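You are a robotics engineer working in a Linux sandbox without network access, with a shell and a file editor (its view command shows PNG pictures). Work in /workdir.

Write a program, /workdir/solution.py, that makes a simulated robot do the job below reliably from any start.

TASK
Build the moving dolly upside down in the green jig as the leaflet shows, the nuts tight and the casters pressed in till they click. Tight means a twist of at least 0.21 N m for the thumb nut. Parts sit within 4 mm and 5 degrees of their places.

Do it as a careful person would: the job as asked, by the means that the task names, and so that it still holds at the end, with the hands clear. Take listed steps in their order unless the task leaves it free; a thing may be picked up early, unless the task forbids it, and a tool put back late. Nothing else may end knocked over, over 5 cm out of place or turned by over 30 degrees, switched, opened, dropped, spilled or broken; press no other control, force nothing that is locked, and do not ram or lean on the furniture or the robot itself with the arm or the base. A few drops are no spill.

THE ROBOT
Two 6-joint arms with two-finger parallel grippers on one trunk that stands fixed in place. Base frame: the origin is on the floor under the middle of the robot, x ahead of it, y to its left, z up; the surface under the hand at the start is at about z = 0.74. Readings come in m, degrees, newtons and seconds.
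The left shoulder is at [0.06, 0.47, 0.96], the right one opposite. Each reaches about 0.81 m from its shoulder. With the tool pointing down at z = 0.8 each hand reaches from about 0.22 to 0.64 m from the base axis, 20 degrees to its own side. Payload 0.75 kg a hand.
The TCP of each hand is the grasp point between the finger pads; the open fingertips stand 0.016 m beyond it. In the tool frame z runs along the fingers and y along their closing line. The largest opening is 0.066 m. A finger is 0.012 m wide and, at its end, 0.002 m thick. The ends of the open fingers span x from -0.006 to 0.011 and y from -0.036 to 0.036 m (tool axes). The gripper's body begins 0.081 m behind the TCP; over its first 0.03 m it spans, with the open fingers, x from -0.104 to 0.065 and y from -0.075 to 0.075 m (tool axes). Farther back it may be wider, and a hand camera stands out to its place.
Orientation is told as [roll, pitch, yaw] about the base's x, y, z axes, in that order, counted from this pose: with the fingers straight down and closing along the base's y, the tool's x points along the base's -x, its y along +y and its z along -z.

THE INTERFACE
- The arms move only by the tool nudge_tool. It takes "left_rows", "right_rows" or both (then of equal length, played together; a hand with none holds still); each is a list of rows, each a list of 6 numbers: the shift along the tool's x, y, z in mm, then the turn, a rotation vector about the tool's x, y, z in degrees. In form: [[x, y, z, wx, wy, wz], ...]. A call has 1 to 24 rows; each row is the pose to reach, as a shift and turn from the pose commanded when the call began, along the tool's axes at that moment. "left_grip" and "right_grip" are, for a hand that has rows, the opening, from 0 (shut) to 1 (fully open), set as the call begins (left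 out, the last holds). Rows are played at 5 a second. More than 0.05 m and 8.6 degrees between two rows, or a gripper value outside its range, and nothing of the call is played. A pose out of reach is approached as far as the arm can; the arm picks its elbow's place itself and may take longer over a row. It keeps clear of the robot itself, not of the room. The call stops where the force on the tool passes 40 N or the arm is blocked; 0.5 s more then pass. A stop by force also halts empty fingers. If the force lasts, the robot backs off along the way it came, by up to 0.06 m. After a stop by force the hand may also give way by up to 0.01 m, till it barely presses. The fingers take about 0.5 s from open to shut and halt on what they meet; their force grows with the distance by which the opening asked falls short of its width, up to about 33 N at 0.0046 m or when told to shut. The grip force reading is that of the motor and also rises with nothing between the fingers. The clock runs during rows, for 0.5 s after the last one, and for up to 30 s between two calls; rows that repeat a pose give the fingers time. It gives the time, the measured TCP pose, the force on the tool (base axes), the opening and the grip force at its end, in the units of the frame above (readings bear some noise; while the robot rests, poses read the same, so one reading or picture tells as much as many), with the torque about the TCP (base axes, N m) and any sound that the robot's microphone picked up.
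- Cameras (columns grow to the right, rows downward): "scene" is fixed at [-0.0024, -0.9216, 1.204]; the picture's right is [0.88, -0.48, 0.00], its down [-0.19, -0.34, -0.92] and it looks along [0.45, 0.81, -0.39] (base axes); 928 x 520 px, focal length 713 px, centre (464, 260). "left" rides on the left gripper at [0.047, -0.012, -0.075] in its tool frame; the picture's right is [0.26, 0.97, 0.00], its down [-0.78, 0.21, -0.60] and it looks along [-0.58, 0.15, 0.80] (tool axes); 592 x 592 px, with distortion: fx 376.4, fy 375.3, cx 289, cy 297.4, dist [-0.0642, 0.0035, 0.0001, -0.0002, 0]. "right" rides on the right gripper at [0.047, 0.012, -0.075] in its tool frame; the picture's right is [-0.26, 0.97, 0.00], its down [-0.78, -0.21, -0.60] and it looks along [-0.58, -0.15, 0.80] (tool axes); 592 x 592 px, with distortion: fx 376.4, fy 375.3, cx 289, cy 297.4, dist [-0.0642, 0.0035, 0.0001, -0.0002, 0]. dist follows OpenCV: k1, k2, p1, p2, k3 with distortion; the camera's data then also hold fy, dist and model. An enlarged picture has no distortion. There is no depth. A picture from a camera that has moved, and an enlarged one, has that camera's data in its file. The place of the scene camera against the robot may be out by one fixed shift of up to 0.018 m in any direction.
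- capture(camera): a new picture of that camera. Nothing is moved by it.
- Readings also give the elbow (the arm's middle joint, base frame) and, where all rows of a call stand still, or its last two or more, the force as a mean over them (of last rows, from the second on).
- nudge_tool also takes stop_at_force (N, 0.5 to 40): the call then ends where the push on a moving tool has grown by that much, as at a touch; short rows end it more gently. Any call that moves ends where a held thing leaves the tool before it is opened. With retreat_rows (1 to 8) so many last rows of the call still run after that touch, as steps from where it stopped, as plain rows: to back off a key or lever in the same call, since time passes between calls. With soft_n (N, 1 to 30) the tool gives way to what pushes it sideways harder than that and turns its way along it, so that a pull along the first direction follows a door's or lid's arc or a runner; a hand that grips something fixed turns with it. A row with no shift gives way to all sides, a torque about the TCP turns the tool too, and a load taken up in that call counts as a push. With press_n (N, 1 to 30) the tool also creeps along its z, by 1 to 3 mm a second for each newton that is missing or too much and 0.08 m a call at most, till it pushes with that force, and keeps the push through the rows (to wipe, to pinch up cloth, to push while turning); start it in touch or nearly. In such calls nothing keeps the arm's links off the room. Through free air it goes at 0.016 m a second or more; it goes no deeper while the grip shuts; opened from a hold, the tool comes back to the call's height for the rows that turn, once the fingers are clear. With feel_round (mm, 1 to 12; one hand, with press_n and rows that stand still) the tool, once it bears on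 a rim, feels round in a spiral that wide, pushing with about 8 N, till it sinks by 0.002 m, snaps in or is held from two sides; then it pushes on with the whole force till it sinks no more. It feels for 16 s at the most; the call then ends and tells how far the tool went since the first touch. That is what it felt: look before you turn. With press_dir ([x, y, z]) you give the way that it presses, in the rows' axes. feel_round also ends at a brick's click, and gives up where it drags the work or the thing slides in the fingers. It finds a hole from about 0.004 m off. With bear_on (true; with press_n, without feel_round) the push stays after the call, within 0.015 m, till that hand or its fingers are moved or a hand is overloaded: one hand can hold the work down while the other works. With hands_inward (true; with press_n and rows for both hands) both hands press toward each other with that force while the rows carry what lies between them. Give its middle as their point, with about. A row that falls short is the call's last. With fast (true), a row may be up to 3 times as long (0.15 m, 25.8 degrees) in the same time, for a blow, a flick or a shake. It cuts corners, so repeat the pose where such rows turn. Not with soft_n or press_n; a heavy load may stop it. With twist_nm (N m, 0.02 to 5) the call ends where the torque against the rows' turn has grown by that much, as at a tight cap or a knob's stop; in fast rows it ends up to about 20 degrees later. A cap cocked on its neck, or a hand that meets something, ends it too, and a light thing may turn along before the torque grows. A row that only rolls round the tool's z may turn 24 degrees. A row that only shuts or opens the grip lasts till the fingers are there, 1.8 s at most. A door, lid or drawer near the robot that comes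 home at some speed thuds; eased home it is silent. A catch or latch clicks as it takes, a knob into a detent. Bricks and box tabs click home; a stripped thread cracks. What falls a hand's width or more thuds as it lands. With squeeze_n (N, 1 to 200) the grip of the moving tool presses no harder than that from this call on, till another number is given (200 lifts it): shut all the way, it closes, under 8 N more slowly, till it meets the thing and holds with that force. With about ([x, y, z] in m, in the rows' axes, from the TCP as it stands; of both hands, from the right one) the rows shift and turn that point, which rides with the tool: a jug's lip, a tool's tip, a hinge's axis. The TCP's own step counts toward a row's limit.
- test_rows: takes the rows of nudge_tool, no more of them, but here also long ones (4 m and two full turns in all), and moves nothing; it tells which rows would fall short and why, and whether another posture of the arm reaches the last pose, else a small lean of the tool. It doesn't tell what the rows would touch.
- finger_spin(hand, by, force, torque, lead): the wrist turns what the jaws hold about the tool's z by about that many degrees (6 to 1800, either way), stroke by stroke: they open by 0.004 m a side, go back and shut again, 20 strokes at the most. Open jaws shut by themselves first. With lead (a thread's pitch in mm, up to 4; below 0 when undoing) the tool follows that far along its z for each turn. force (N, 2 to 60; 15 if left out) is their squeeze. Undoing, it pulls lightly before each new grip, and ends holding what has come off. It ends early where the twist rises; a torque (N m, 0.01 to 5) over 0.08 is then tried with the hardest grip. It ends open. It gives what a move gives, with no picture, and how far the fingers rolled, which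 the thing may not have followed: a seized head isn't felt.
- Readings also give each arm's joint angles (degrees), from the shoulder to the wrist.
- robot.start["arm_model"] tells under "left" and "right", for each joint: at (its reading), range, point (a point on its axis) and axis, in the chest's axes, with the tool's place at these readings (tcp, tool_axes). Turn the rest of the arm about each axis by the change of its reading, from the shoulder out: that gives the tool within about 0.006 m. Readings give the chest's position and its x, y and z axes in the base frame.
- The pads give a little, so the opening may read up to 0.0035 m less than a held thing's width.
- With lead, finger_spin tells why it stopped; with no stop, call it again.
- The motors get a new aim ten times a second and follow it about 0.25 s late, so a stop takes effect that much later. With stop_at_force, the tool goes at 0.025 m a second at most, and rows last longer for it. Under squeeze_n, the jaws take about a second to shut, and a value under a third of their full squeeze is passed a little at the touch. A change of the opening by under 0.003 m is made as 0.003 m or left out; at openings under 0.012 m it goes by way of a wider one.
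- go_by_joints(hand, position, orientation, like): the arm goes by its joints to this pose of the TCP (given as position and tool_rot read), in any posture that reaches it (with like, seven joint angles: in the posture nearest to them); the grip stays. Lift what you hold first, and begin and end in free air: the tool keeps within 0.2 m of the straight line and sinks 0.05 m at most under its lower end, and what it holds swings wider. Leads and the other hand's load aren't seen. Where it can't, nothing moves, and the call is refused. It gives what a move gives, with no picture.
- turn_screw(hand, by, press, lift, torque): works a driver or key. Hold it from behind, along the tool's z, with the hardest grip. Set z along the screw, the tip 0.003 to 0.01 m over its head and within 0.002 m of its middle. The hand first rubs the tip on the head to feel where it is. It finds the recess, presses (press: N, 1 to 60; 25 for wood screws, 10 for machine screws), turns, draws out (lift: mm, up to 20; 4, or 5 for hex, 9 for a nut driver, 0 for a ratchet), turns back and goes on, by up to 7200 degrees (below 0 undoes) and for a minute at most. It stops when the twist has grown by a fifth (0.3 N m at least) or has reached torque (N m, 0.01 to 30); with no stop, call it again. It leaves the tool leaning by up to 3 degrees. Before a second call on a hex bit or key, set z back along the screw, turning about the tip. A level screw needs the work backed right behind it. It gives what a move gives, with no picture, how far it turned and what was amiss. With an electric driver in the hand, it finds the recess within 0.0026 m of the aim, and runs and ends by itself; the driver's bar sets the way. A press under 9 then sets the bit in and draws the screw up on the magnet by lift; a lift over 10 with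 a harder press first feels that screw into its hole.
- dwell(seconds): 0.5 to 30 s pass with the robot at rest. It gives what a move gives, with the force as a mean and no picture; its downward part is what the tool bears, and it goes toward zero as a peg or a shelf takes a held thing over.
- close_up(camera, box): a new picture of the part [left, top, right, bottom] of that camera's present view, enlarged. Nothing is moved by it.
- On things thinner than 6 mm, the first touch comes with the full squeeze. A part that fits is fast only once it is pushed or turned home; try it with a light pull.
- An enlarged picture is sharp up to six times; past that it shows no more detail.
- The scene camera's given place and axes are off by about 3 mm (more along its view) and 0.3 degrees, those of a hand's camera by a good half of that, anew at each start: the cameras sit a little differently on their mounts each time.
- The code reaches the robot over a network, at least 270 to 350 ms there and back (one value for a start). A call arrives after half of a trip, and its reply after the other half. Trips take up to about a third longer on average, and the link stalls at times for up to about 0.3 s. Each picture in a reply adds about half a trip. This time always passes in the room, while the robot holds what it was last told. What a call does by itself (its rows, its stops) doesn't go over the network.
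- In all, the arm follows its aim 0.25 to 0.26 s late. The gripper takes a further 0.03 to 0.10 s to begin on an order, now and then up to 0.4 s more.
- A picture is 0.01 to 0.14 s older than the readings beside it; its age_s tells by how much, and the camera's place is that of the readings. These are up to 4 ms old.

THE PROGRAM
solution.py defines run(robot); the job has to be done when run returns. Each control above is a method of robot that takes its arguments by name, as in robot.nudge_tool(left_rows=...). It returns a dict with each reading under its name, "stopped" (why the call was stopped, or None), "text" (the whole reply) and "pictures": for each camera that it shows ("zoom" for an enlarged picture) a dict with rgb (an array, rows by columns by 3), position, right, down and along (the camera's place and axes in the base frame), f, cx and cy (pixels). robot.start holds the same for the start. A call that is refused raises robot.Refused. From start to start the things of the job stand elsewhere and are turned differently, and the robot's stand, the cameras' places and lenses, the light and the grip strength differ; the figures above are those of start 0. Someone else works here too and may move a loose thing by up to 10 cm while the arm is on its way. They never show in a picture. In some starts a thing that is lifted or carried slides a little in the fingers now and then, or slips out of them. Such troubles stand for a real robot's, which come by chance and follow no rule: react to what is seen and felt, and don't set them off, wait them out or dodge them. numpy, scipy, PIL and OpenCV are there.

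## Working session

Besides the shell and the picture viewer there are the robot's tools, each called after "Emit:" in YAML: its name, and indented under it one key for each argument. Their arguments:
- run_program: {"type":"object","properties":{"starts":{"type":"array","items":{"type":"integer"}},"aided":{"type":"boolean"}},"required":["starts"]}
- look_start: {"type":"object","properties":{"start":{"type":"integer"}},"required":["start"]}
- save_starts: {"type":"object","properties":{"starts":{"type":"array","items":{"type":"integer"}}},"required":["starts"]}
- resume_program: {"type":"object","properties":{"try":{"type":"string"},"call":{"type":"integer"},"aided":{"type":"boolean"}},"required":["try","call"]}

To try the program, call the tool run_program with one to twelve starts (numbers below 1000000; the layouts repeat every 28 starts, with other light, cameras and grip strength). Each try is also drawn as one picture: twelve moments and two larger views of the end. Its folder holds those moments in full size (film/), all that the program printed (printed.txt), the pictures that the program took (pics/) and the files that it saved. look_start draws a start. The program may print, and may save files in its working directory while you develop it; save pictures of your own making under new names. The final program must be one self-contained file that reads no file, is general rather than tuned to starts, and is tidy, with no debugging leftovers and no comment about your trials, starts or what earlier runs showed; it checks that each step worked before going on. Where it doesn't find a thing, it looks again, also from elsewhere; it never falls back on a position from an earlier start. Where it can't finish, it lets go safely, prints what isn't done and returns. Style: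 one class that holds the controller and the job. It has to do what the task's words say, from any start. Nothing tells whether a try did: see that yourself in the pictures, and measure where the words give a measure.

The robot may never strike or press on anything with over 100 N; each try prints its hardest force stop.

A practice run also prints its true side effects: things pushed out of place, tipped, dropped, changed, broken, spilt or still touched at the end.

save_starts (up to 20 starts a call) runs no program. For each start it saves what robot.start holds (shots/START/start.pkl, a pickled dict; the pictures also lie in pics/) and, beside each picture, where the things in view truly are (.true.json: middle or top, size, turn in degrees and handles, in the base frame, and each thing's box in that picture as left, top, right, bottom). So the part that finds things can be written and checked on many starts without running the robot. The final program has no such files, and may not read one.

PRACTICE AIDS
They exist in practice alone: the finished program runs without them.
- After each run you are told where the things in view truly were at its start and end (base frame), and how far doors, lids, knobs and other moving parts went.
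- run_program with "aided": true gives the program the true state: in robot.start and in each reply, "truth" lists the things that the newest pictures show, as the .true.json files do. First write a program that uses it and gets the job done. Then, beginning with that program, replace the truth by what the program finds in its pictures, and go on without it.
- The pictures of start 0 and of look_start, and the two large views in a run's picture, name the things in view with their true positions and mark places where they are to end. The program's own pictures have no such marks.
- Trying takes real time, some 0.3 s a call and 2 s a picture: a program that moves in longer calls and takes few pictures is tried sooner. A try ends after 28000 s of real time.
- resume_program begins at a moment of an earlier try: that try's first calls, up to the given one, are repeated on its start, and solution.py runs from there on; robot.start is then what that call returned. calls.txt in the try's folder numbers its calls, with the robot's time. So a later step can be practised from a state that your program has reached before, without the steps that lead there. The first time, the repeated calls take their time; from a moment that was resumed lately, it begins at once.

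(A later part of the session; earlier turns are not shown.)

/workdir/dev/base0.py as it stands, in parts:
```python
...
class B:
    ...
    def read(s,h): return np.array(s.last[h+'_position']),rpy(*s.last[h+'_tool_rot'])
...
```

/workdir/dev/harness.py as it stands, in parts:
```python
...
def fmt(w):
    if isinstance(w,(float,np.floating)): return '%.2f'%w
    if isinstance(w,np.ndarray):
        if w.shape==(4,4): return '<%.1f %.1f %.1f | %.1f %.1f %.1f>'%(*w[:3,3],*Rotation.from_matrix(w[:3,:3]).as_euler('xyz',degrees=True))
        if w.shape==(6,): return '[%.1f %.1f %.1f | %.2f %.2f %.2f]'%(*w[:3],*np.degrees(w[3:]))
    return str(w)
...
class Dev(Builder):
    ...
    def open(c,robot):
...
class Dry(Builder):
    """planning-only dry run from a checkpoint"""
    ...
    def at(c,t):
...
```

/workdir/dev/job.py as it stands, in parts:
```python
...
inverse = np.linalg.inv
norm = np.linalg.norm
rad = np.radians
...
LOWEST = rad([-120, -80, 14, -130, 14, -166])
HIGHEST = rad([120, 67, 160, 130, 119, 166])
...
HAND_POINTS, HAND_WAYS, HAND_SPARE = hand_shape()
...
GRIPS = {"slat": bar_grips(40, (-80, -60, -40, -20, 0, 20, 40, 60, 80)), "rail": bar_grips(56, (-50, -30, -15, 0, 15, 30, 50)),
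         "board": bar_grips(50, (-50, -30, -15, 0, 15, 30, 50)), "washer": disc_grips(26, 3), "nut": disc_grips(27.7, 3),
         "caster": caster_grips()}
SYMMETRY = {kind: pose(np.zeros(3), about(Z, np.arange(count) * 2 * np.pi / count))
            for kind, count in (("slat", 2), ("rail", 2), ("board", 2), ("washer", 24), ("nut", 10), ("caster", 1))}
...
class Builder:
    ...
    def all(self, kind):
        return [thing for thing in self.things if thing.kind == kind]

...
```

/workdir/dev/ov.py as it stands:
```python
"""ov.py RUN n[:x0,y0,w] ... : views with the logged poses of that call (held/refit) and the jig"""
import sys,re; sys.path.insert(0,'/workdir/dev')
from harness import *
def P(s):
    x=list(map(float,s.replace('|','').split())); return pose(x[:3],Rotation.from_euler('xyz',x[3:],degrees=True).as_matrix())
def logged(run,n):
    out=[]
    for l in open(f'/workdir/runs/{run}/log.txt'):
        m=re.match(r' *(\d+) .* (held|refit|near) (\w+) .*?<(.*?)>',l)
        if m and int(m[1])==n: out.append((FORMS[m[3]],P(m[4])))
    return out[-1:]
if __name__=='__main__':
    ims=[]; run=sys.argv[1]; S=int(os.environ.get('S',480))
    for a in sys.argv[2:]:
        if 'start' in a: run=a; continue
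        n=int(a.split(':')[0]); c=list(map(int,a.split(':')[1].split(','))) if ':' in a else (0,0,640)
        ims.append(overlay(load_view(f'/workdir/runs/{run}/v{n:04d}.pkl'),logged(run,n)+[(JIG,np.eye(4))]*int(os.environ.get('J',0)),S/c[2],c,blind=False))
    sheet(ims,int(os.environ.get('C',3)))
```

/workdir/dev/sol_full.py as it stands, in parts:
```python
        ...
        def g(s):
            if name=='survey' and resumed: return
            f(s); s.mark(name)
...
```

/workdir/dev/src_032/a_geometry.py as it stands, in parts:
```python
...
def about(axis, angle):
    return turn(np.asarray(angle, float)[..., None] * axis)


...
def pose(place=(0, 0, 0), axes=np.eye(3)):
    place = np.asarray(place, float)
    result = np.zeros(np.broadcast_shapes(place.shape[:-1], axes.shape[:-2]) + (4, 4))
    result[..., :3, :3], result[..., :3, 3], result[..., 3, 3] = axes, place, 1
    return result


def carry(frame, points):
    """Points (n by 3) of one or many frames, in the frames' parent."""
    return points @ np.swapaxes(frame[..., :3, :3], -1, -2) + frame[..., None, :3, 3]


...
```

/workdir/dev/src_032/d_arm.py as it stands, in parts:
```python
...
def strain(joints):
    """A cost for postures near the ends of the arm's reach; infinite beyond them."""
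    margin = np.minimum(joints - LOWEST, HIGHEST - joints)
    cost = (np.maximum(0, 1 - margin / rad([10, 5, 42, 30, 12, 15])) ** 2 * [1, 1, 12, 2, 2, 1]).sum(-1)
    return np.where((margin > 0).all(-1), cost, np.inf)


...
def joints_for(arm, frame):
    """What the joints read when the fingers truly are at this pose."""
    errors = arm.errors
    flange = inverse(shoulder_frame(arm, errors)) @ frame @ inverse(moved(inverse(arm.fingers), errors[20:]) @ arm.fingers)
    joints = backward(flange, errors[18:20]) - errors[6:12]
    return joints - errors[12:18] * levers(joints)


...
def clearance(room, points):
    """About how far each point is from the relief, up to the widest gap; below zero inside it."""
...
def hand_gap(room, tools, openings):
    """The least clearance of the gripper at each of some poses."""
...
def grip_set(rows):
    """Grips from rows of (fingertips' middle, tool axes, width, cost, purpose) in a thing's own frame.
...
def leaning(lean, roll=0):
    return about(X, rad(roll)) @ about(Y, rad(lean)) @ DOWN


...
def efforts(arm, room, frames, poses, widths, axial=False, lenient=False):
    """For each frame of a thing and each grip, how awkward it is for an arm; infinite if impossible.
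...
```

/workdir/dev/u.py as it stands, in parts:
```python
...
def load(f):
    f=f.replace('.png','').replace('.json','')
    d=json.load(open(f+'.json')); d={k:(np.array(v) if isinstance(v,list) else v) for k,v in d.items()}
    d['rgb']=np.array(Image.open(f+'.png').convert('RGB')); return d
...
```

View /workdir/m.png

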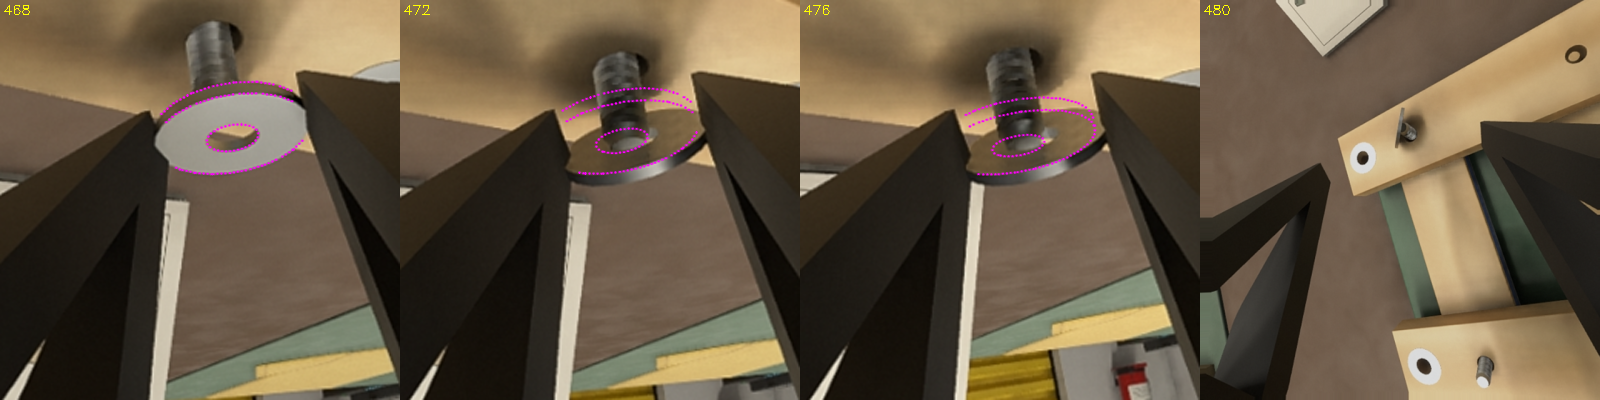

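```bash
cd /workdir; W=200 dev/lg 032_start8 | grep -v -E 'jig|adjust|follow|offset|refit' | awk '$1>=470 && $1<=570' | cut -c1-170; python3 - <<'E'
import pickle
C=pickle.load(open('runs/032_start8/calls.pkl','rb'))
for n,c,k,r in C:
    if 486<=n<=493 and c!='capture': print(n,c,k.get('right_grip'),len(k.get('right_rows',[])),k.get('twist_nm'),r.get('right_width'),r.get('right_gripper_force'),r.get('right_ft_torque'),r.get('stopped'), r['t'] if 't' in r else '')
E
```

```text
472 1066s NUT [-78.51  99.34  67.52] in tool <-1.1 -0.3 9.2 | 179.5 -0.1 101.8>
475 1076s NUT [-78.52  99.1   66.23] in tool <0.9 -0.9 10.1 | -179.4 -0.3 93.3>
478 1087s NUT [-78.71  99.05  64.98] in tool <1.2 -1.1 12.2 | -179.7 -0.2 85.3>
481 1098s NUT [-78.74  99.13  64.12] in tool <0.7 -1.1 11.7 | -179.9 -0.0 76.1>
484 1109s NUT [-78.87  99.09  62.87] in tool <-0.5 -0.1 13.1 | 179.8 -0.1 69.0>
487 1120s NUT [-78.85  98.98  61.54] in tool <-2.4 0.5 16.9 | 179.8 -0.3 60.1>
490 1131s NUT [-78.77  99.2   61.08] in tool <-2.0 1.7 13.9 | 179.6 -0.1 56.5>
491 1136s   >> nudge_tool stopped in row 8 (right hand): the held thing left the tool; the commanded pose is now the measured one
492 1137s TROUBLE the right arm was stopped: stopped in row 8 (right hand): the held thing left the tool; the commanded pose is now the measured one
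500 1152s near nut 0.76 <-78.2 101.0 61.8 | 0.1 -0.4 -21.2>
500 1152s sweep right <-0.0 0.0 12.5 | 180.0 0.0 180.0> [-144. -460.]
503 1163s NUT [-78.94  99.22  60.77] in tool <-0.3 -1.0 39.4 | -179.6 -0.3 57.0>
506 1170s   >> nudge_tool stopped in row 9 (right hand): the held thing left the tool; the commanded pose is now the measured one
507 1172s TROUBLE the right arm was stopped: stopped in row 9 (right hand): the held thing left the tool; the commanded pose is now the measured one
515 1188s near nut 0.71 <-77.6 101.1 62.2 | 0.3 -1.4 -21.4>
515 1188s sweep right <-0.0 0.0 12.5 | 180.0 0.0 180.0> [-144. -460.]
518 1199s NUT [-78.89  99.24  60.9 ] in tool <-1.0 -0.7 40.7 | -179.7 -0.2 57.1>
521 1207s   >> nudge_tool stopped in row 8 (right hand): the held thing left the tool; the commanded pose is now the measured one
522 1208s TROUBLE the right arm was stopped: stopped in row 8 (right hand): the held thing left the tool; the commanded pose is now the measured one
530 1225s near nut 0.72 <-78.3 101.2 61.6 | 0.2 -0.1 -22.6>
530 1225s sweep right <-0.0 0.0 12.5 | 180.0 0.0 180.0> [-144. -460.]
533 1235s NUT [-78.93  99.22  60.82] in tool <-0.1 -0.1 39.7 | -179.6 -0.3 59.4>
536 1243s   >> nudge_tool stopped in row 9 (right hand): the held thing left the tool; the commanded pose is now the measured one
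537 1244s TROUBLE the right arm was stopped: stopped in row 9 (right hand): the held thing left the tool; the commanded pose is now the measured one
545 1261s near nut 0.73 <-77.8 101.3 62.1 | 0.1 0.7 -23.4>
545 1261s sweep right <-0.0 0.0 12.5 | 180.0 0.0 180.0> [-144. -460.]
548 1271s NUT [-78.93  99.22  60.73] in tool <-1.8 -0.9 41.1 | 180.0 -0.4 60.3>
551 1278s   >> nudge_tool stopped in row 5 (right hand): the torque grew by the amount asked; the commanded pose is now the measured one
554 1281s NUT [-78.9   99.2   60.89] in tool <-1.8 -1.6 14.0 | -179.9 0.0 61.1>
556 1284s step 0.16 27.40
557 1286s step 0.20 26.50
558 1287s step 0.28 26.10
559 1288s step 0.36 25.90
560 1289s step 0.49 25.90
561 1291s step 0.52 26.30
564 1294s NUT [-78.94  99.24  60.88] in tool <-0.3 -1.0 37.6 | -179.8 -0.0 32.5>
564 1294s DONE nut
564 1294s plans 6.26 6.26
564 1294s fetch nut right <-5.6 0.0 12.8 | 180.0 30.0 180.0> 27.70 <79.3 -99.0 68.6 | 0.0 0.0 0.0>
486 nudge_tool 0.6363636363636364 19 None 0.0419 0.0 [-0.13, -0.01, -0.16] None 1120.2
488 nudge_tool 0.0 19 0.3 0.0236 27.5 [0.08, 0.02, 0.36] None 1126.7
489 nudge_tool 0.6363636363636364 19 None 0.0425 0.0 [-0.17, 0.0, -0.13] None 1131.8
491 nudge_tool 0.0 19 0.3 0.0 20.0 [0.03, 0.08, -0.14] stopped in row 8 (right hand): the held thing left the tool; the commanded pose is now the measured one 1136.0
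492 go_by_joints None 0 None 0.0 19.2 [-0.1, 0.13, 0.01] None 1137.0
493 nudge_tool 0.15151515151515152 2 None 0.0101 0.0 [0.16, -0.01, 0.02] None 1138.3
```

```bash
cd /workdir; W=200 dev/lg 032_start1 | grep -v -E 'jig|adjust|follow|offset' | awk '$1>=108 && $1<=225' | cut -c1-150 | grep -v -E 'over|near' | head -60
```

```text
108 223s refit slat 0.76 260 <0.1 0.4 12.4 | 0.3 -0.1 0.4> [-0.2 -0.5 -1.6 | -0.16 0.12 -0.09]
108 223s laid slat [0.5 1.0 -0.1 | 0.42 -0.13 0.46]
108 223s DONE slat
108 223s clear board True False False
108 223s plans 9.47 9.47
108 223s fetch board left <3.0 1.7 26.9 | -174.0 0.0 -180.0> 50.00 <79.3 379.8 0.0 | 0.0 0.0 0.0>
111 237s refit board 0.81 147 <49.8 223.0 -0.3 | 0.0 0.0 1.0> [0.1 0.1 -0.0 | -0.04 0.05 -0.03]
115 245s closed 50.20 33.30 [0.7 0.8 -0.1 | -0.16 -0.11 -0.07]
117 247s held board 50.20 0.80 385 <46.0 228.6 20.0 | 0.9 -0.1 1.0> [0.5 -0.7 -0.6 | -0.26 -1.23 0.35]
117 247s bring 0.02 <113.2 373.7 0.0 | 0.0 0.0 0.0>
119 251s held board 49.90 0.34 380 <116.0 372.5 46.3 | -2.7 -4.1 -1.0> [-0.1 -1.4 -1.6 | -2.41 -3.39 -1.57]
119 251s TROUBLE the board has slipped
127 267s locate board 0.37 <128.3 346.7 0.9 | 0.4 1.0 175.0>
127 267s locate board 0.58 <108.5 350.8 17.9 | 3.4 5.6 175.8>
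127 267s plans 0.00 0.00
127 267s fetch board left <-3.0 0.0 23.0 | 180.0 0.0 -0.0> 50.00 <176.4 380.6 0.0 | 0.0 0.0 150.0>
129 276s refit board 0.67 319 <109.6 351.2 17.8 | 3.4 5.7 175.7> [1.1 0.4 -0.1 | -0.03 -0.13 -0.09]
133 284s closed 51.50 33.10 [-0.1 0.8 -0.8 | -0.31 -0.06 0.12]
135 286s held board 51.20 0.79 392 <107.2 353.4 38.3 | -4.9 4.9 175.3> [0.5 0.9 -1.2 | 8.13 -0.78 0.43]
135 286s bring 0.07 <-0.3 383.3 0.0 | 0.0 0.0 180.0>
137 289s held board 50.20 0.40 398 <-3.1 385.7 33.1 | -2.9 4.1 -179.8> [-1.3 1.4 2.2 | 2.90 -4.23 0.25]
142 297s plans 0.58 0.58
142 297s fetch rail left <-5.7 0.0 22.2 | 180.0 -10.0 -0.0> 56.00 <0.0 100.0 12.0 | 0.0 0.0 0.0>
145 305s refit rail 0.02 337 <93.8 223.4 -1.2 | -1.1 0.1 1.8> [-0.6 1.3 0.0 | -0.06 0.17 0.80]
145 305s TROUBLE the rail is not where it was
154 327s locate rail 0.47 <8.5 298.9 0.3 | 0.6 0.3 0.5>
154 327s locate rail 0.47 <16.9 299.4 1.5 | -2.2 -1.0 -179.5>
154 327s plans 0.73 0.73
154 327s fetch rail left <-2.7 0.0 23.1 | 180.0 20.0 180.0> 56.00 <0.0 100.0 12.0 | 0.0 0.0 0.0>
156 334s refit rail 0.35 328 <16.1 300.0 1.6 | -2.3 -1.7 179.9> [-0.9 0.6 0.1 | 0.08 0.68 -0.52]
156 334s TROUBLE the rail is not where it was
165 355s locate rail 0.39 <-18.3 355.3 -0.1 | -0.6 0.9 172.4>
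165 355s locate rail 0.39 <-18.3 355.3 -0.1 | -0.6 0.9 172.4>
171 374s locate rail 0.64 <70.0 438.0 -0.7 | 0.0 0.1 141.5>
171 374s plans 1.56 1.56
171 374s fetch rail left <14.8 -0.0 23.3 | 180.0 10.0 -0.0> 56.00 <0.0 100.0 12.0 | 0.0 0.0 0.0>
173 379s refit rail 0.70 295 <70.3 437.7 -1.0 | -0.2 0.3 141.5> [0.3 -0.3 -0.3 | 0.10 -0.25 0.02]
177 387s closed 55.50 32.60 [-1.3 0.1 -0.4 | 0.08 -0.17 -0.10]
179 389s held rail 55.50 0.77 308 <65.4 439.9 21.6 | -0.3 -2.9 141.8> [1.1 0.0 -0.9 | 1.72 1.84 0.03]
179 389s bring 0.08 <0.0 100.0 12.0 | 0.0 0.0 180.0>
181 394s held rail 55.50 0.73 438 <-2.6 100.8 40.9 | 1.7 -0.7 179.8> [-0.0 -0.4 0.3 | -2.01 0.36 0.04]
185 400s held rail 55.50 0.76 331 <-1.7 99.1 16.9 | -1.2 -2.0 180.0> [-1.5 0.3 -0.8 | 1.41 2.08 -0.04]
189 406s held rail 55.50 0.73 335 <-0.1 100.4 14.1 | 0.4 -0.6 -180.0> [-0.7 -0.2 -0.0 | -0.62 0.74 -0.06]
191 408s held rail 55.50 0.76 335 <1.4 100.1 12.6 | -0.3 0.2 -179.7> [0.6 0.1 0.0 | 0.46 -0.44 0.02]
194 412s refit rail 0.71 350 <1.9 100.5 11.5 | -1.5 0.2 -179.6> [0.5 0.4 -1.1 | 1.25 -0.00 0.06]
194 412s laid rail [2.4 0.7 -0.5 | 1.51 -0.25 0.38]
194 412s DONE rail
194 412s plans 13.06 5.74
194 412s fetch board left <-8.3 0.0 21.0 | 180.0 -20.0 -0.0> 50.00 <-33.1 35.2 33.2 | 0.0 0.0 90.0>
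197 423s refit board 0.33 337 <27.3 298.8 -0.6 | 0.5 0.1 1.4> [-0.5 -2.2 -0.0 | -0.16 0.04 -0.92]
197 423s TROUBLE the board is not where it was
206 444s plans 12.85 5.70
206 444s fetch board left <-8.3 0.0 21.0 | 180.0 -20.0 -0.0> 50.00 <-27.8 39.0 33.2 | 0.0 0.0 90.0>
208 450s refit board 0.67 339 <27.3 296.9 -0.9 | 1.0 0.0 0.5> [-0.1 -0.8 -0.5 | 0.06 -0.15 0.07]
210 454s   >> nudge_tool stopped in row 5 (left hand): the force on the tool passed its limit at 40 N (the readings are from after the stop); the comm
211 455s TROUBLE the left arm was stopped: stopped in row 5 (left hand): the force on the tool passed its limit at 40 N (the readings are from after t
220 475s plans 13.00 5.81
220 475s fetch board left <-8.3 0.0 21.0 | 180.0 -20.0 -0.0> 50.00 <-12.9 44.1 33.2 | 0.0 0.0 90.0>
222 482s refit board 0.67 341 <27.1 296.7 -1.1 | 0.8 0.1 0.5> [0.0 -0.6 -0.5 | 0.00 -0.14 0.05]
224 486s   >> nudge_tool stopped in row 5 (left hand): the force on the tool passed its limit at 40 N (the readings are from after the stop); the comm
```

```bash
cd /workdir; W=200 dev/lg 032_start3 | grep -v -E 'jig|adjust|follow|offset' | awk '$1>=850 && $1<=890' | cut -c1-150 | head -24; W=200 dev/lg 032_start0 | grep -v -E 'jig|adjust|follow|offset' | awk '$1>=805 && $1<=845' | cut -c1-150 | grep -E 'held|fetch'; S=400 C=4 python3 dev/ov.py 032_start3 863 865 869 873
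```

```text
854 1870s refit caster 0.62 322 <11.5 -219.5 17.1 | 92.8 0.0 -120.1> [-0.1 0.4 0.7 | 0.38 0.60 -0.08]
854 1870s near caster 0.62 <11.5 -219.5 17.1 | 92.8 0.0 -120.1>
854 1870s plans inf 8.23
854 1870s fetch caster right <2.4 14.6 11.6 | -171.6 51.7 96.6> 35.00 <-78.6 -142.4 59.0 | 0.0 0.0 -120.0>
857 1881s refit caster 0.73 300 <10.7 -219.3 15.8 | 93.0 -0.7 -120.0> [-0.8 0.1 -1.3 | -0.74 0.24 0.13]
861 1890s closed 33.90 32.00 [-1.0 0.7 1.0 | 0.13 -0.30 0.19]
863 1893s held caster 33.30 0.68 302 <9.0 -220.0 44.1 | 94.1 -1.5 -121.5> [0.4 -0.6 0.4 | -0.94 -0.64 -1.29]
863 1893s bring 1.22 <-78.6 -142.4 59.0 | 0.0 0.0 -105.0>
866 1900s held caster 33.30 0.69 300 <-77.4 -144.1 92.9 | 0.6 -0.4 -104.9> [0.6 -0.3 -0.2 | -0.31 -0.31 -0.02]
870 1907s held caster 33.30 0.69 302 <-77.3 -141.2 68.3 | -6.5 -1.3 -103.5> [-1.0 -0.1 0.5 | -0.25 6.36 1.70]
870 1907s over [1.1 -0.1 8.0 | 0.12 6.44 1.44]
874 1914s held caster 32.50 0.68 330 <-78.9 -140.9 68.7 | -4.2 -2.9 -104.7> [-0.7 -0.4 0.9 | -1.86 4.58 0.44]
874 1914s over [-0.5 0.3 8.4 | -1.93 4.62 0.17]
877 1921s   >> nudge_tool stopped in row 6 (right hand): the held thing left the tool; the commanded pose is now the measured one
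878 1922s   >> go_by_joints heard: thud
878 1922s TROUBLE the right arm was stopped: stopped in row 6 (right hand): the held thing left the tool; the commanded pose is now the measured one
886 1939s refit caster 0.07 862 <-78.3 -143.7 65.1 | -1.8 -3.5 -104.3> [-0.8 -3.1 -0.3 | -3.64 2.27 0.71]
886 1939s near caster 0.07 <-78.3 -143.7 65.1 | -1.8 -3.5 -104.3>
886 1939s locate caster 0.07 <-78.3 -143.7 65.1 | -1.8 -3.5 -104.3>
886 1939s locate caster 0.07 <-78.3 -143.7 65.1 | -1.8 -3.5 -104.3>
811 1723s held caster 33.70 0.63 271 <154.0 -432.6 39.3 | 94.2 -4.4 164.3> [-0.3 -0.5 -0.4 | -0.46 0.55 0.47]
814 1731s held caster 33.70 0.67 276 <-76.6 -142.3 90.0 | 0.3 -0.2 -104.4> [0.6 -0.2 -0.2 | -0.12 -0.35 0.31]
818 1737s held caster 33.40 0.65 294 <-76.8 -142.6 68.0 | -4.9 -1.2 -103.8> [-0.5 -0.2 0.5 | -0.17 4.75 1.15]
822 1743s held caster 33.40 0.65 297 <-79.8 -141.9 68.3 | -2.6 0.1 -105.4> [-0.8 0.3 0.4 | 0.34 2.39 -0.28]
826 1749s held caster 33.20 0.65 307 <-78.0 -143.3 68.3 | -1.5 0.0 -105.1> [-0.3 0.1 0.1 | 0.07 1.15 -0.19]
830 1755s held caster 33.20 0.64 318 <-77.4 -141.4 68.2 | -4.6 -0.7 -104.5> [-0.6 -0.1 0.6 | 0.29 4.24 0.29]
834 1761s held caster 33.20 0.67 317 <-79.8 -142.5 68.6 | -5.5 0.3 -104.0> [-1.1 0.2 0.9 | 1.02 5.02 1.02]
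838 1768s held caster 33.10 0.62 335 <-76.1 -142.3 63.3 | -2.3 -0.0 -105.3> [-0.3 0.2 0.3 | 0.33 2.34 -0.47]
842 1774s fetch caster right <7.0 0.0 33.0 | 180.0 0.0 180.0> 27.00 <-78.8 -142.0 51.0 | 0.0 0.0 -90.0>Traceback (most recent call last):
  File "/workdir/dev/ov.py", line 17, in <module>
    ims.append(overlay(load_view(f'/workdir/runs/{run}/v{n:04d}.pkl'),logged(run,n)+[(JIG,np.eye(4))]*int(os.environ.get('J',0)),S/c[2],c,blind=False))
                       ~~~~~~~~~^^^^^^^^^^^^^^^^^^^^^^^^^^^^^^^^^^^^^
  File "/workdir/dev/harness.py", line 54, in load_view
    d=pickle.load(open(f,'rb')); rgb=cv2.imdecode(d['jpg'],1)
                  ~~~~^^^^^^^^
FileNotFoundError: [Errno 2] No such file or directory: '/workdir/runs/032_start3/v0865.pkl'
```

View /workdir/m.png

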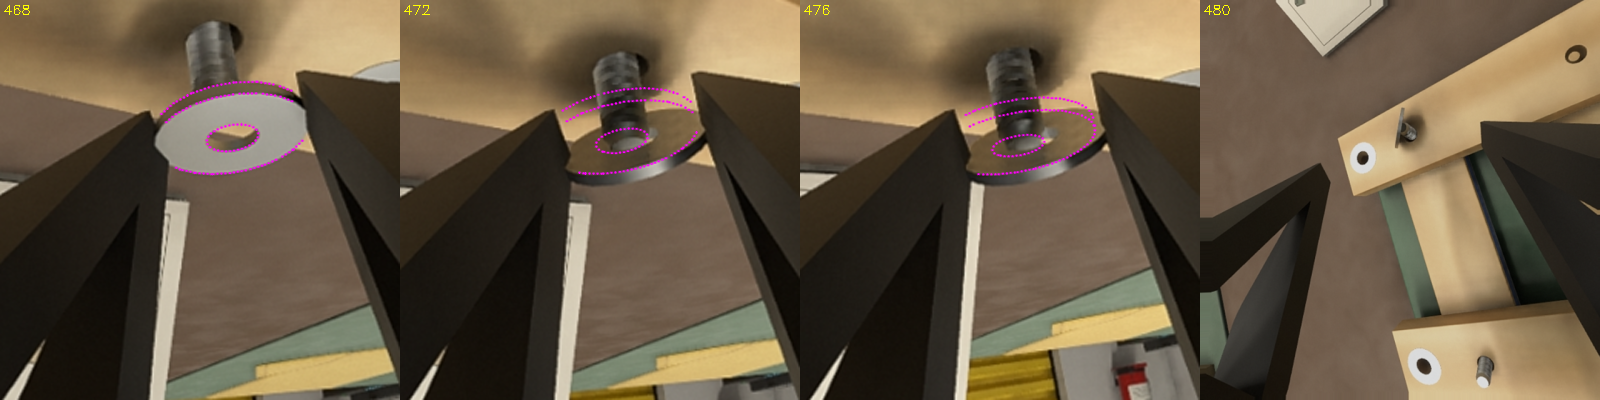

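```bash
cd /workdir; python3 - <<'E'
s=open('dev/ov.py').read()
s=s.replace("        ims.append(","        import glob; n=min((int(f[-8:-4]) for f in glob.glob(f'/workdir/runs/{run}/v*.pkl')),key=lambda k:abs(k-n))\n        ims.append(")
open('dev/ov.py','w').write(s)
E
S=380 C=4 python3 dev/ov.py 032_start3 866 870 874 882 884 886 890 893; ls runs/032_start3/film
```

```text
00_0s.png
01_62s.png
02_138s.png
03_244s.png
04_388s.png
05_603s.png
06_924s.png
07_1142s.png
08_1416s.png
09_1743s.png
10_2264s.png
11_2719s.png
```

View /workdir/m.png

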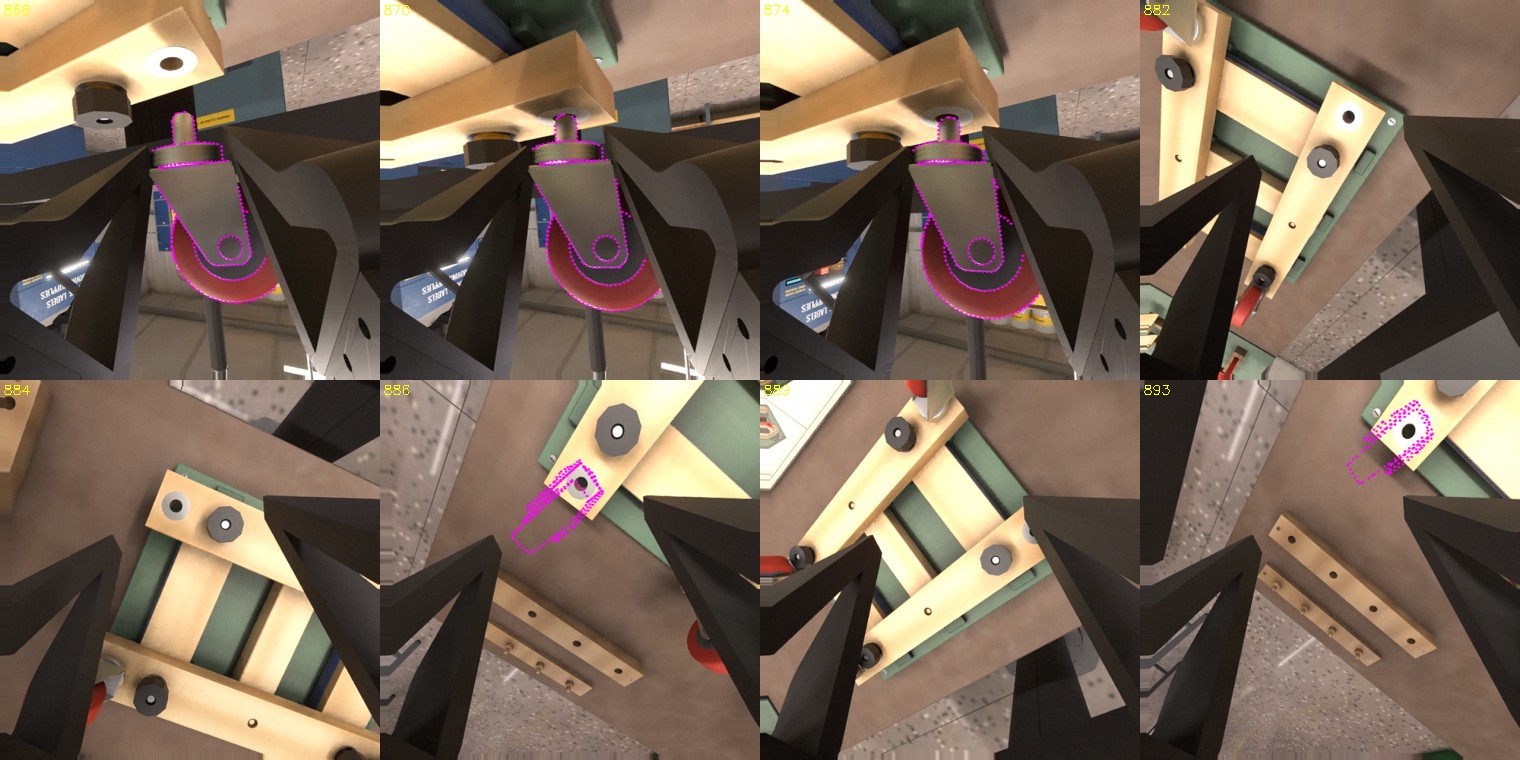

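```bash
cd /workdir; cat > /tmp/a.py <<'E'
import sys; sys.path.insert(0,'/workdir/dev')
from harness import *
np.set_printoptions(precision=1,linewidth=250)
def best(b,t,g,turns,label,**k):
    room=b.room(t)
    for arm in b.arms:
        e=efforts(arm,room,t.frame@turns,g.poses,g.widths,**k)+g.costs
        i,j=np.unravel_index(e.argmin(),e.shape); print(label,arm.name,np.isfinite(e).sum(),'%.1f'%e.min(),fmt(g.poses[j]),'%.1f'%g.costs[j])
b=Dry.at(136.3); t=b.all('slat')[0]
best(b,t,GRIPS['slat'],SYMMETRY['slat'],'slat first')
r=min(b.all('rail'),key=lambda r:r.frame[1,3]); r.frame=pose([0,-100,12])
best(b,t,GRIPS['slat'],SYMMETRY['slat'],'after rail')
wide=grip_set([([x,0,z],leaning(lean,roll),40,(x/25)**2+(lean/45)**2+(roll/7)**2+(z-7)/3,'fit') for x in (-95,-80,-60,-40,0,40,60,80,95) for z in (7,11,14) for lean in range(-50,51,10) for roll in (-24,-18,-12,-6,0,6,12,18,24)])
best(b,t,wide,SYMMETRY['slat'],'after rail wide')
best(b,t,wide,SYMMETRY['slat'],'after rail wide lenient',lenient=True)
b=Dry.at(902)
t=min(b.all('nut'),key=lambda n:norm(n.frame[:2,3]-[204,-312]))
wide=grip_set([([-2*np.cos(rad(lean)),0,0]+leaning(lean)[:,2]*d,about(Z,rad(yaw))@leaning(lean,roll),28,(lean/25)**2+(roll/10)**2+yaw/10,'fit') for d in (3,0) for lean in range(-55,56,5) for roll in (-24,-12,0,12,24) for yaw in (0,9,18,27)])
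for p in ([259,-286],[245,-280],[280,-290],[300,-285],[340,-330],[370,-400],[395,-352],[222,-100],[215,-200],[222,50],[180,120]):
    t.frame=pose([*p,7.5],about(Z,rad(7))); print(p)
    best(b,t,GRIPS['nut'],SYMMETRY['nut'],'  nut')
    best(b,t,wide,SYMMETRY['nut'],'  nut wide')
E
python3 /tmp/a.py | grep -v 'left 0 inf'
```

```text
slat first right 0 inf <-90.3 2.6 19.3 | -161.7 48.5 -166.1> 14.4
after rail right 0 inf <-90.3 2.6 19.3 | -161.7 48.5 -166.1> 14.4
after rail wide right 7 20.0 <90.6 -1.3 26.3 | 173.1 -29.8 -176.5> 13.8
after rail wide lenient right 46 19.8 <70.6 -1.3 26.3 | 173.1 -29.8 -176.5> 9.3
[259, -286]
  nut right 0 inf <-9.3 0.0 10.7 | 180.0 50.0 180.0> 4.0
  nut wide right 1 9.3 <-4.6 2.4 15.9 | -167.6 14.7 -149.8> 4.5
[245, -280]
  nut right 0 inf <-9.3 0.0 10.7 | 180.0 50.0 180.0> 4.0
  nut wide right 20 4.7 <-5.7 -1.2 15.8 | -180.0 25.0 -162.0> 2.8
[280, -290]
  nut right 0 inf <-9.3 0.0 10.7 | 180.0 50.0 180.0> 4.0
  nut wide right 2 10.9 <-6.7 1.9 15.4 | -166.8 24.4 -156.5> 4.2
[300, -285]
  nut right 0 inf <-9.3 0.0 10.7 | 180.0 50.0 180.0> 4.0
  nut wide right 0 inf <-10.1 4.7 8.9 | -142.2 48.4 -149.8> 10.6
[340, -330]
  nut right 0 inf <-9.3 0.0 10.7 | 180.0 50.0 180.0> 4.0
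  nut wide right 1 13.1 <-9.2 -1.6 10.7 | -180.0 50.0 -171.0> 4.9
[370, -400]
  nut right 0 inf <-9.3 0.0 10.7 | 180.0 50.0 180.0> 4.0
  nut wide right 0 inf <-10.1 4.7 8.9 | -142.2 48.4 -149.8> 10.6
[395, -352]
  nut right 0 inf <-9.3 0.0 10.7 | 180.0 50.0 180.0> 4.0
  nut wide right 0 inf <-10.1 4.7 8.9 | -142.2 48.4 -149.8> 10.6
[222, -100]
  nut right 4 3.7 <-5.6 0.0 12.8 | 180.0 30.0 180.0> 1.4
  nut wide right 61 2.0 <-7.1 0.0 15.4 | 180.0 30.0 180.0> 1.4
[215, -200]
  nut right 23 1.6 <-2.4 0.0 13.3 | 180.0 15.0 180.0> 0.4
  nut wide right 408 0.6 <-3.2 0.0 16.2 | 180.0 15.0 180.0> 0.4
[222, 50]
  nut right 0 inf <-9.3 0.0 10.7 | 180.0 50.0 180.0> 4.0
  nut wide right 0 inf <-10.1 4.7 8.9 | -142.2 48.4 -149.8> 10.6
[180, 120]
  nut right 0 inf <-9.3 0.0 10.7 | 180.0 50.0 180.0> 4.0
  nut wide right 0 inf <-10.1 4.7 8.9 | -142.2 48.4 -149.8> 10.6
```

```bash
cd /workdir; cat > /tmp/a.py <<'E'
import sys; sys.path.insert(0,'/workdir/dev')
from harness import *
np.set_printoptions(precision=0,linewidth=250)
def why(b,t,g,turns,top=8):
    room=b.room(t)
    for arm in b.arms:
        tools=((t.frame@turns)[:,None]@g.poses).reshape(-1,4,4); q=joints_for(arm,tools)
        margin=np.degrees(np.minimum(q-LOWEST,HIGHEST-q)); gap=hand_gap(room,tools,np.tile(g.widths+7,len(turns)))
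        sc=np.minimum(margin.min(1),10)+np.minimum(gap,2)
        for i in np.argsort(-sc)[:top]:
            pts=carry(tools[i],HAND_POINTS+HAND_WAYS*(g.widths[0]+7)); c=clearance(room,pts)-HAND_SPARE
            print(arm.name,fmt(inverse(t.frame)@tools[i]),np.degrees(q[i]),'gap %.0f'%gap[i],'at',pts[c.argmin()],HAND_POINTS[c.argmin()],'strain %.1f'%strain(q[i]))
b=Dry.at(136.3); t=b.all('slat')[0]
for a in b.arms: print(a.shoulder+a.errors[:3])
why(b,t,GRIPS['slat'],SYMMETRY['slat'],6)
b=Dry.at(902)
t=min(b.all('nut'),key=lambda n:norm(n.frame[:2,3]-[204,-312]))
wide=grip_set([([-2*np.cos(rad(lean)),0,0]+leaning(lean)[:,2]*d,about(Z,rad(yaw))@leaning(lean,roll),28,(lean/25)**2+(roll/10)**2+yaw/10,'fit') for d in (3,0) for lean in range(-55,56,5) for roll in (-24,-12,0,12,24) for yaw in (0,9,18,27)])
b.arms=b.arms[:1]
for p in ([370,-400],[300,-285],[222,50]):
    t.frame=pose([*p,7.5],about(Z,rad(7))); print(p); why(b,t,wide,SYMMETRY['nut'],3)
E
python3 /tmp/a.py
```

```text
[-386. -394.  220.]
[-391.  548.  221.]
right <-85.4 3.2 26.0 | -166.2 29.3 -173.2> [ 27.  60.  55.  30.  46. -91.] gap -4 at [124. -45.   8.] [9. 6. 9.] strain 0.0
right <-82.7 3.3 26.7 | -167.3 19.5 -175.7> [ 30.  61.  48.  14.  51. -76.] gap -3 at [124. -44.   9.] [9. 6. 9.] strain 0.4
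right <-88.3 2.9 24.7 | 167.3 -19.5 4.3> [ 30.  61.  50.  14.  50. 103.] gap -4 at [124. -45.   9.] [-4. -6.  9.] strain 0.2
right <-90.6 2.6 23.1 | 166.2 -29.3 6.8> [27. 59. 56. 30. 45. 88.] gap -5 at [124. -46.   7.] [-4. -6.  9.] strain 0.0
right <-85.4 1.6 26.3 | -173.1 29.8 -176.5> [ 26.  64.  45.  29.  56. -86.] gap -1 at [124. -45.  11.] [9. 6. 9.] strain 1.0
right <-92.6 2.1 21.1 | 164.5 -39.0 9.9> [24. 60. 59. 48. 45. 72.] gap -5 at [123. -49.   7.] [-5. -8.  6.] strain 0.0
left <-77.0 -1.7 26.9 | 174.0 0.0 180.0> [ -46.   78.   12.   -3.   95. -138.] gap 3 at [127. -31.  14.] [-2.  3. 16.] strain inf
left <-83.0 -1.7 26.9 | -174.0 0.0 0.0> [-47.  78.  12.  -3.  95.  41.] gap 3 at [127. -31.  14.] [ 8. -3. 16.] strain inf
left <92.6 2.1 21.1 | -164.5 -39.0 170.1> [-30.  66.  48. -42.  44. -91.] gap -10 at [123. 128.   2.] [-2.  3. 16.] strain 1.0
left <88.0 2.9 24.9 | 164.5 39.0 -9.9> [-31.  66.  47. -41.  44.  87.] gap -10 at [123. 128.   2.] [ 8. -3. 16.] strain 1.2
left <-57.0 -1.7 26.9 | 174.0 0.0 180.0> [ -45.   78.   12.   -3.   95. -137.] gap 2 at [126. -11.  14.] [-2.  3. 16.] strain inf
left <-63.0 -1.7 26.9 | -174.0 0.0 0.0> [-46.  78.  12.  -3.  95.  42.] gap 2 at [126. -11.  14.] [ 8. -3. 16.] strain inf
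[370, -400]
right <-11.2 2.4 12.6 | 180.0 50.0 171.0> [-2. 73. 37.  2. 19.  5.] gap 3 at [ 264. -418.    6.] [ 71. -22. -63.] strain inf
right <-11.6 0.0 12.6 | -180.0 50.0 -180.0> [ -4.  74.  35.  26.  22. -25.] gap 3 at [ 268. -435.    6.] [ 71. -22. -63.] strain inf
right <-10.9 3.9 12.6 | 180.0 50.0 162.0> [  1.  74.  34. -19.  23.  32.] gap 3 at [ 262. -401.    6.] [ 71. -22. -63.] strain inf
[300, -285]
right <-10.6 -4.0 13.0 | -149.8 36.0 -107.2> [   0.   62.   57.   57.   30. -106.] gap -4 at [ 281. -281.   -4.] [ 8.  3. 16.] strain 0.0
right <-9.6 -6.8 9.4 | 149.8 -36.0 72.8> [-0. 63. 56. 56. 30. 75.] gap -4 at [ 284. -279.   -4.] [-2. -3. 16.] strain 0.0
right <-11.0 -5.1 12.3 | -147.8 40.2 -103.9> [  -1.   63.   58.   68.   32. -117.] gap -4 at [ 282. -280.   -4.] [ 8.  3. 16.] strain 0.0
[222, 50]
right <-8.6 -6.2 13.4 | -180.0 45.0 -144.0> [ 33.  74.  31.  17.  30. -16.] gap -1 at [238.  36.  11.] [-2. -3. 16.] strain inf
right <-8.3 -6.7 13.1 | 163.3 43.8 -164.7> [32. 74. 32. 23. 28. -7.] gap -2 at [107.  -9.  43.] [ 71.  22. -96.] strain inf
right <-9.3 -7.0 12.3 | 161.7 48.5 -166.9> [ 32.  71.  42.  31.  18. -15.] gap -6 at [104.  -8.  32.] [ 71.  22. -96.] strain inf
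```

```bash
cd /workdir; python3 - <<'E'
import pickle
s=pickle.load(open('shots/0/start.pkl','rb'))
print(s['arm_model']['right']['range'])
E
python3 - <<'E'
import sys; sys.path.insert(0,'/workdir/dev')
from harness import *
import glob
for f in sorted(glob.glob('/workdir/runs/032_start*/arms.pkl')):
    A=pickle.load(open(f,'rb')); print(f[-18:-9],[np.round(np.degrees(a.errors[6:12]),1) for a in A])
M=[m for f in glob.glob('/workdir/runs/032_start*/moves.pkl') for m in pickle.load(open(f,'rb'))]
q=np.degrees([m[3] for m in M]); c=np.degrees([m[2][-1] for m in M]); print(q.max(0),c.max(0),q.min(0),c.min(0))
E
```

```text
[[-175.0, 175.0], [-104.0, 70.0], [0.0, 0.0], [2.0, 178.0], [-175.0, 175.0], [-105.0, 126.0], [-175.0, 175.0]]
32_start0 [array([-0. , -0.3, -0.1, -0.5,  2.6,  0.1]), array([-0. ,  0.1,  0.1,  2.7, -0.9, -2.1])]
32_start1 [array([ 0. , -0.5, -0. , -3.3, -0.6,  2.2]), array([ 0. ,  0.6, -0.9, -0. , -1.1,  4.2])]
2_start10 [array([-0. , -0.1,  0.1,  0.9, -0.1, -4.3]), array([ 0. , -0. , -0.4, -1.1,  2.3, -2.7])]
2_start11 [array([ 0. , -0.3, -0.2, -4.8,  0.9, -0.9]), array([ 0. ,  0.3,  0. , -1. , -2.9, -1.8])]
32_start2 [array([-0. , -0.3, -0.2,  2.7,  0.7, -0.3]), array([ 0. ,  0.7, -0.7, -2.7, -2.9, -3.5])]
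32_start3 [array([-0. , -0.1, -0. ,  0.9,  2.6,  0.6]), array([-0. , -0.1, -0.2,  3.4,  0.6,  2.2])]
32_start5 [array([ 0. , -0.3,  0.4, -1.5,  0.3,  1.3]), array([ 0. ,  0.1,  0. , -0.6,  0.2,  0.4])]
32_start6 [array([ 0. , -0.1, -0.5, -0.6,  0.9, -2.1]), array([ 0. , -0.1, -0.1, -1.7, -1.7,  0.1])]
32_start7 [array([-0. , -0.2, -0.4,  1.1,  0.1,  4.5]), array([ 0. ,  0.3, -0.2, -1.2, -1.2,  0.8])]
32_start8 [array([-0. , -0.3,  0.4,  2.7, -1.6,  4.6]), array([-0. ,  0.1, -0.6,  1.3, -1.6,  2.3])]
[ 71.18  67.36 136.89  90.7  113.92 166.13] [ 71.44  67.01 136.12  91.34 113.7  166.11] [ -71.87  -36.55   19.28 -105.76   16.38 -165.95] [ -72.53  -35.99   18.88 -106.16   16.32 -166.  ]
```

```bash
cd /workdir; cat dev/det2.py; cat dev/ed.py dev/mk.py dev/dry.py
```

```text
import sys; sys.path.insert(0,'/workdir/dev')
from harness import *
NAMES={'board':'long board','rail':'carpeted rail','slat':'middle slat','nut':'thumb nut'}
MID={'board':[0,0,9],'rail':[0,0,27],'slat':[0,0,19],'caster':[3.5,0,16]}
for run in sys.argv[1:]:
    n=int(run.split('start')[1]); V=run_views(run)[:(99 if run[:3]=="011" else 28)]
    if n==0: V=V[:15]+V[27:]
    t0=time.process_time(); T=truth(n)
    things=[SimpleNamespace(kind='jig',form=JIG,frame=np.eye(4))]
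    f=find_leaflet(V); things.append(SimpleNamespace(kind='leaflet',form=FORMS['leaflet'],frame=f.frame)); print(run,'leaflet',fmt(f.frame),fmt(f.quality))
    for v in V: v.backdrop=silhouette(v,[carry(f.frame,FORMS["leaflet"].corners)],0)
    area=table_top(V); area=cv2.dilate(np.uint8(area),np.ones((7,7),np.uint8))>0; area&=relief(things[1:])[::3,::3,0]<=0
    for kind,count in (('board',2),('rack',1),('rail',2),('slat',1),('holder',1),('caster',4),('nut',4),('washer',4)):
        F=sightings(kind,V,area,(0,),things,count); out=[]
        for k,f in enumerate(F):
            if f.score<=0: continue
            p=spot(f.frame,MID.get(kind,[0,0,0])); d=min([norm(p-t.p) for t in T if t.name==NAMES.get(kind,kind)]+[99])
            out.append('%s%.2f:%s'%('| '*(k==count),f.score,'%.0f'%d if d<20 else '@%d,%d'%tuple(p[:2])))
            if k<count: things.append(SimpleNamespace(kind=kind,form=FORMS[kind],frame=f.frame))
        print(' ',kind,*out[:count+1],end='\n' if kind in('holder','washer') else ';')
    print('  cpu %.1f'%(time.process_time()-t0)); pickle.dump([(t.kind,t.frame) for t in things],open(f'runs/{run}/things.pkl','wb'))
class Ed:
    def __init__(s,f): s.p='/workdir/dev/src/'+f; s.s=open(s.p).read()
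    def rep(s,a,b,n=1):
        assert s.s.count(a)==n,(a,s.s.count(a)); s.s=s.s.replace(a,b); return s
    def between(s,a,b,new):
        i=s.s.index(a); j=s.s.index(b,i) if b else len(s.s); s.s=s.s[:i]+new+s.s[j:]; return s
    def save(s):
        open(s.p,'w').write(s.s); import subprocess; subprocess.run(['python3','/workdir/dev/mk.py'])
import glob
open('/workdir/dev/job.py','w').write(''.join(open(f).read() for f in sorted(glob.glob('/workdir/dev/src/[a-z]_*.py'))))
import sys; sys.path.insert(0,'/workdir/dev'); sys.path.insert(0,'/workdir')
import harness,solution
b=harness.Dry.at(float(sys.argv[1])); harness.Dev.open=classmethod(lambda c,r:(b,True)); solution.run(None)
import resource; print("Maximum res",resource.getrusage(0).ru_maxrss/1000)
```

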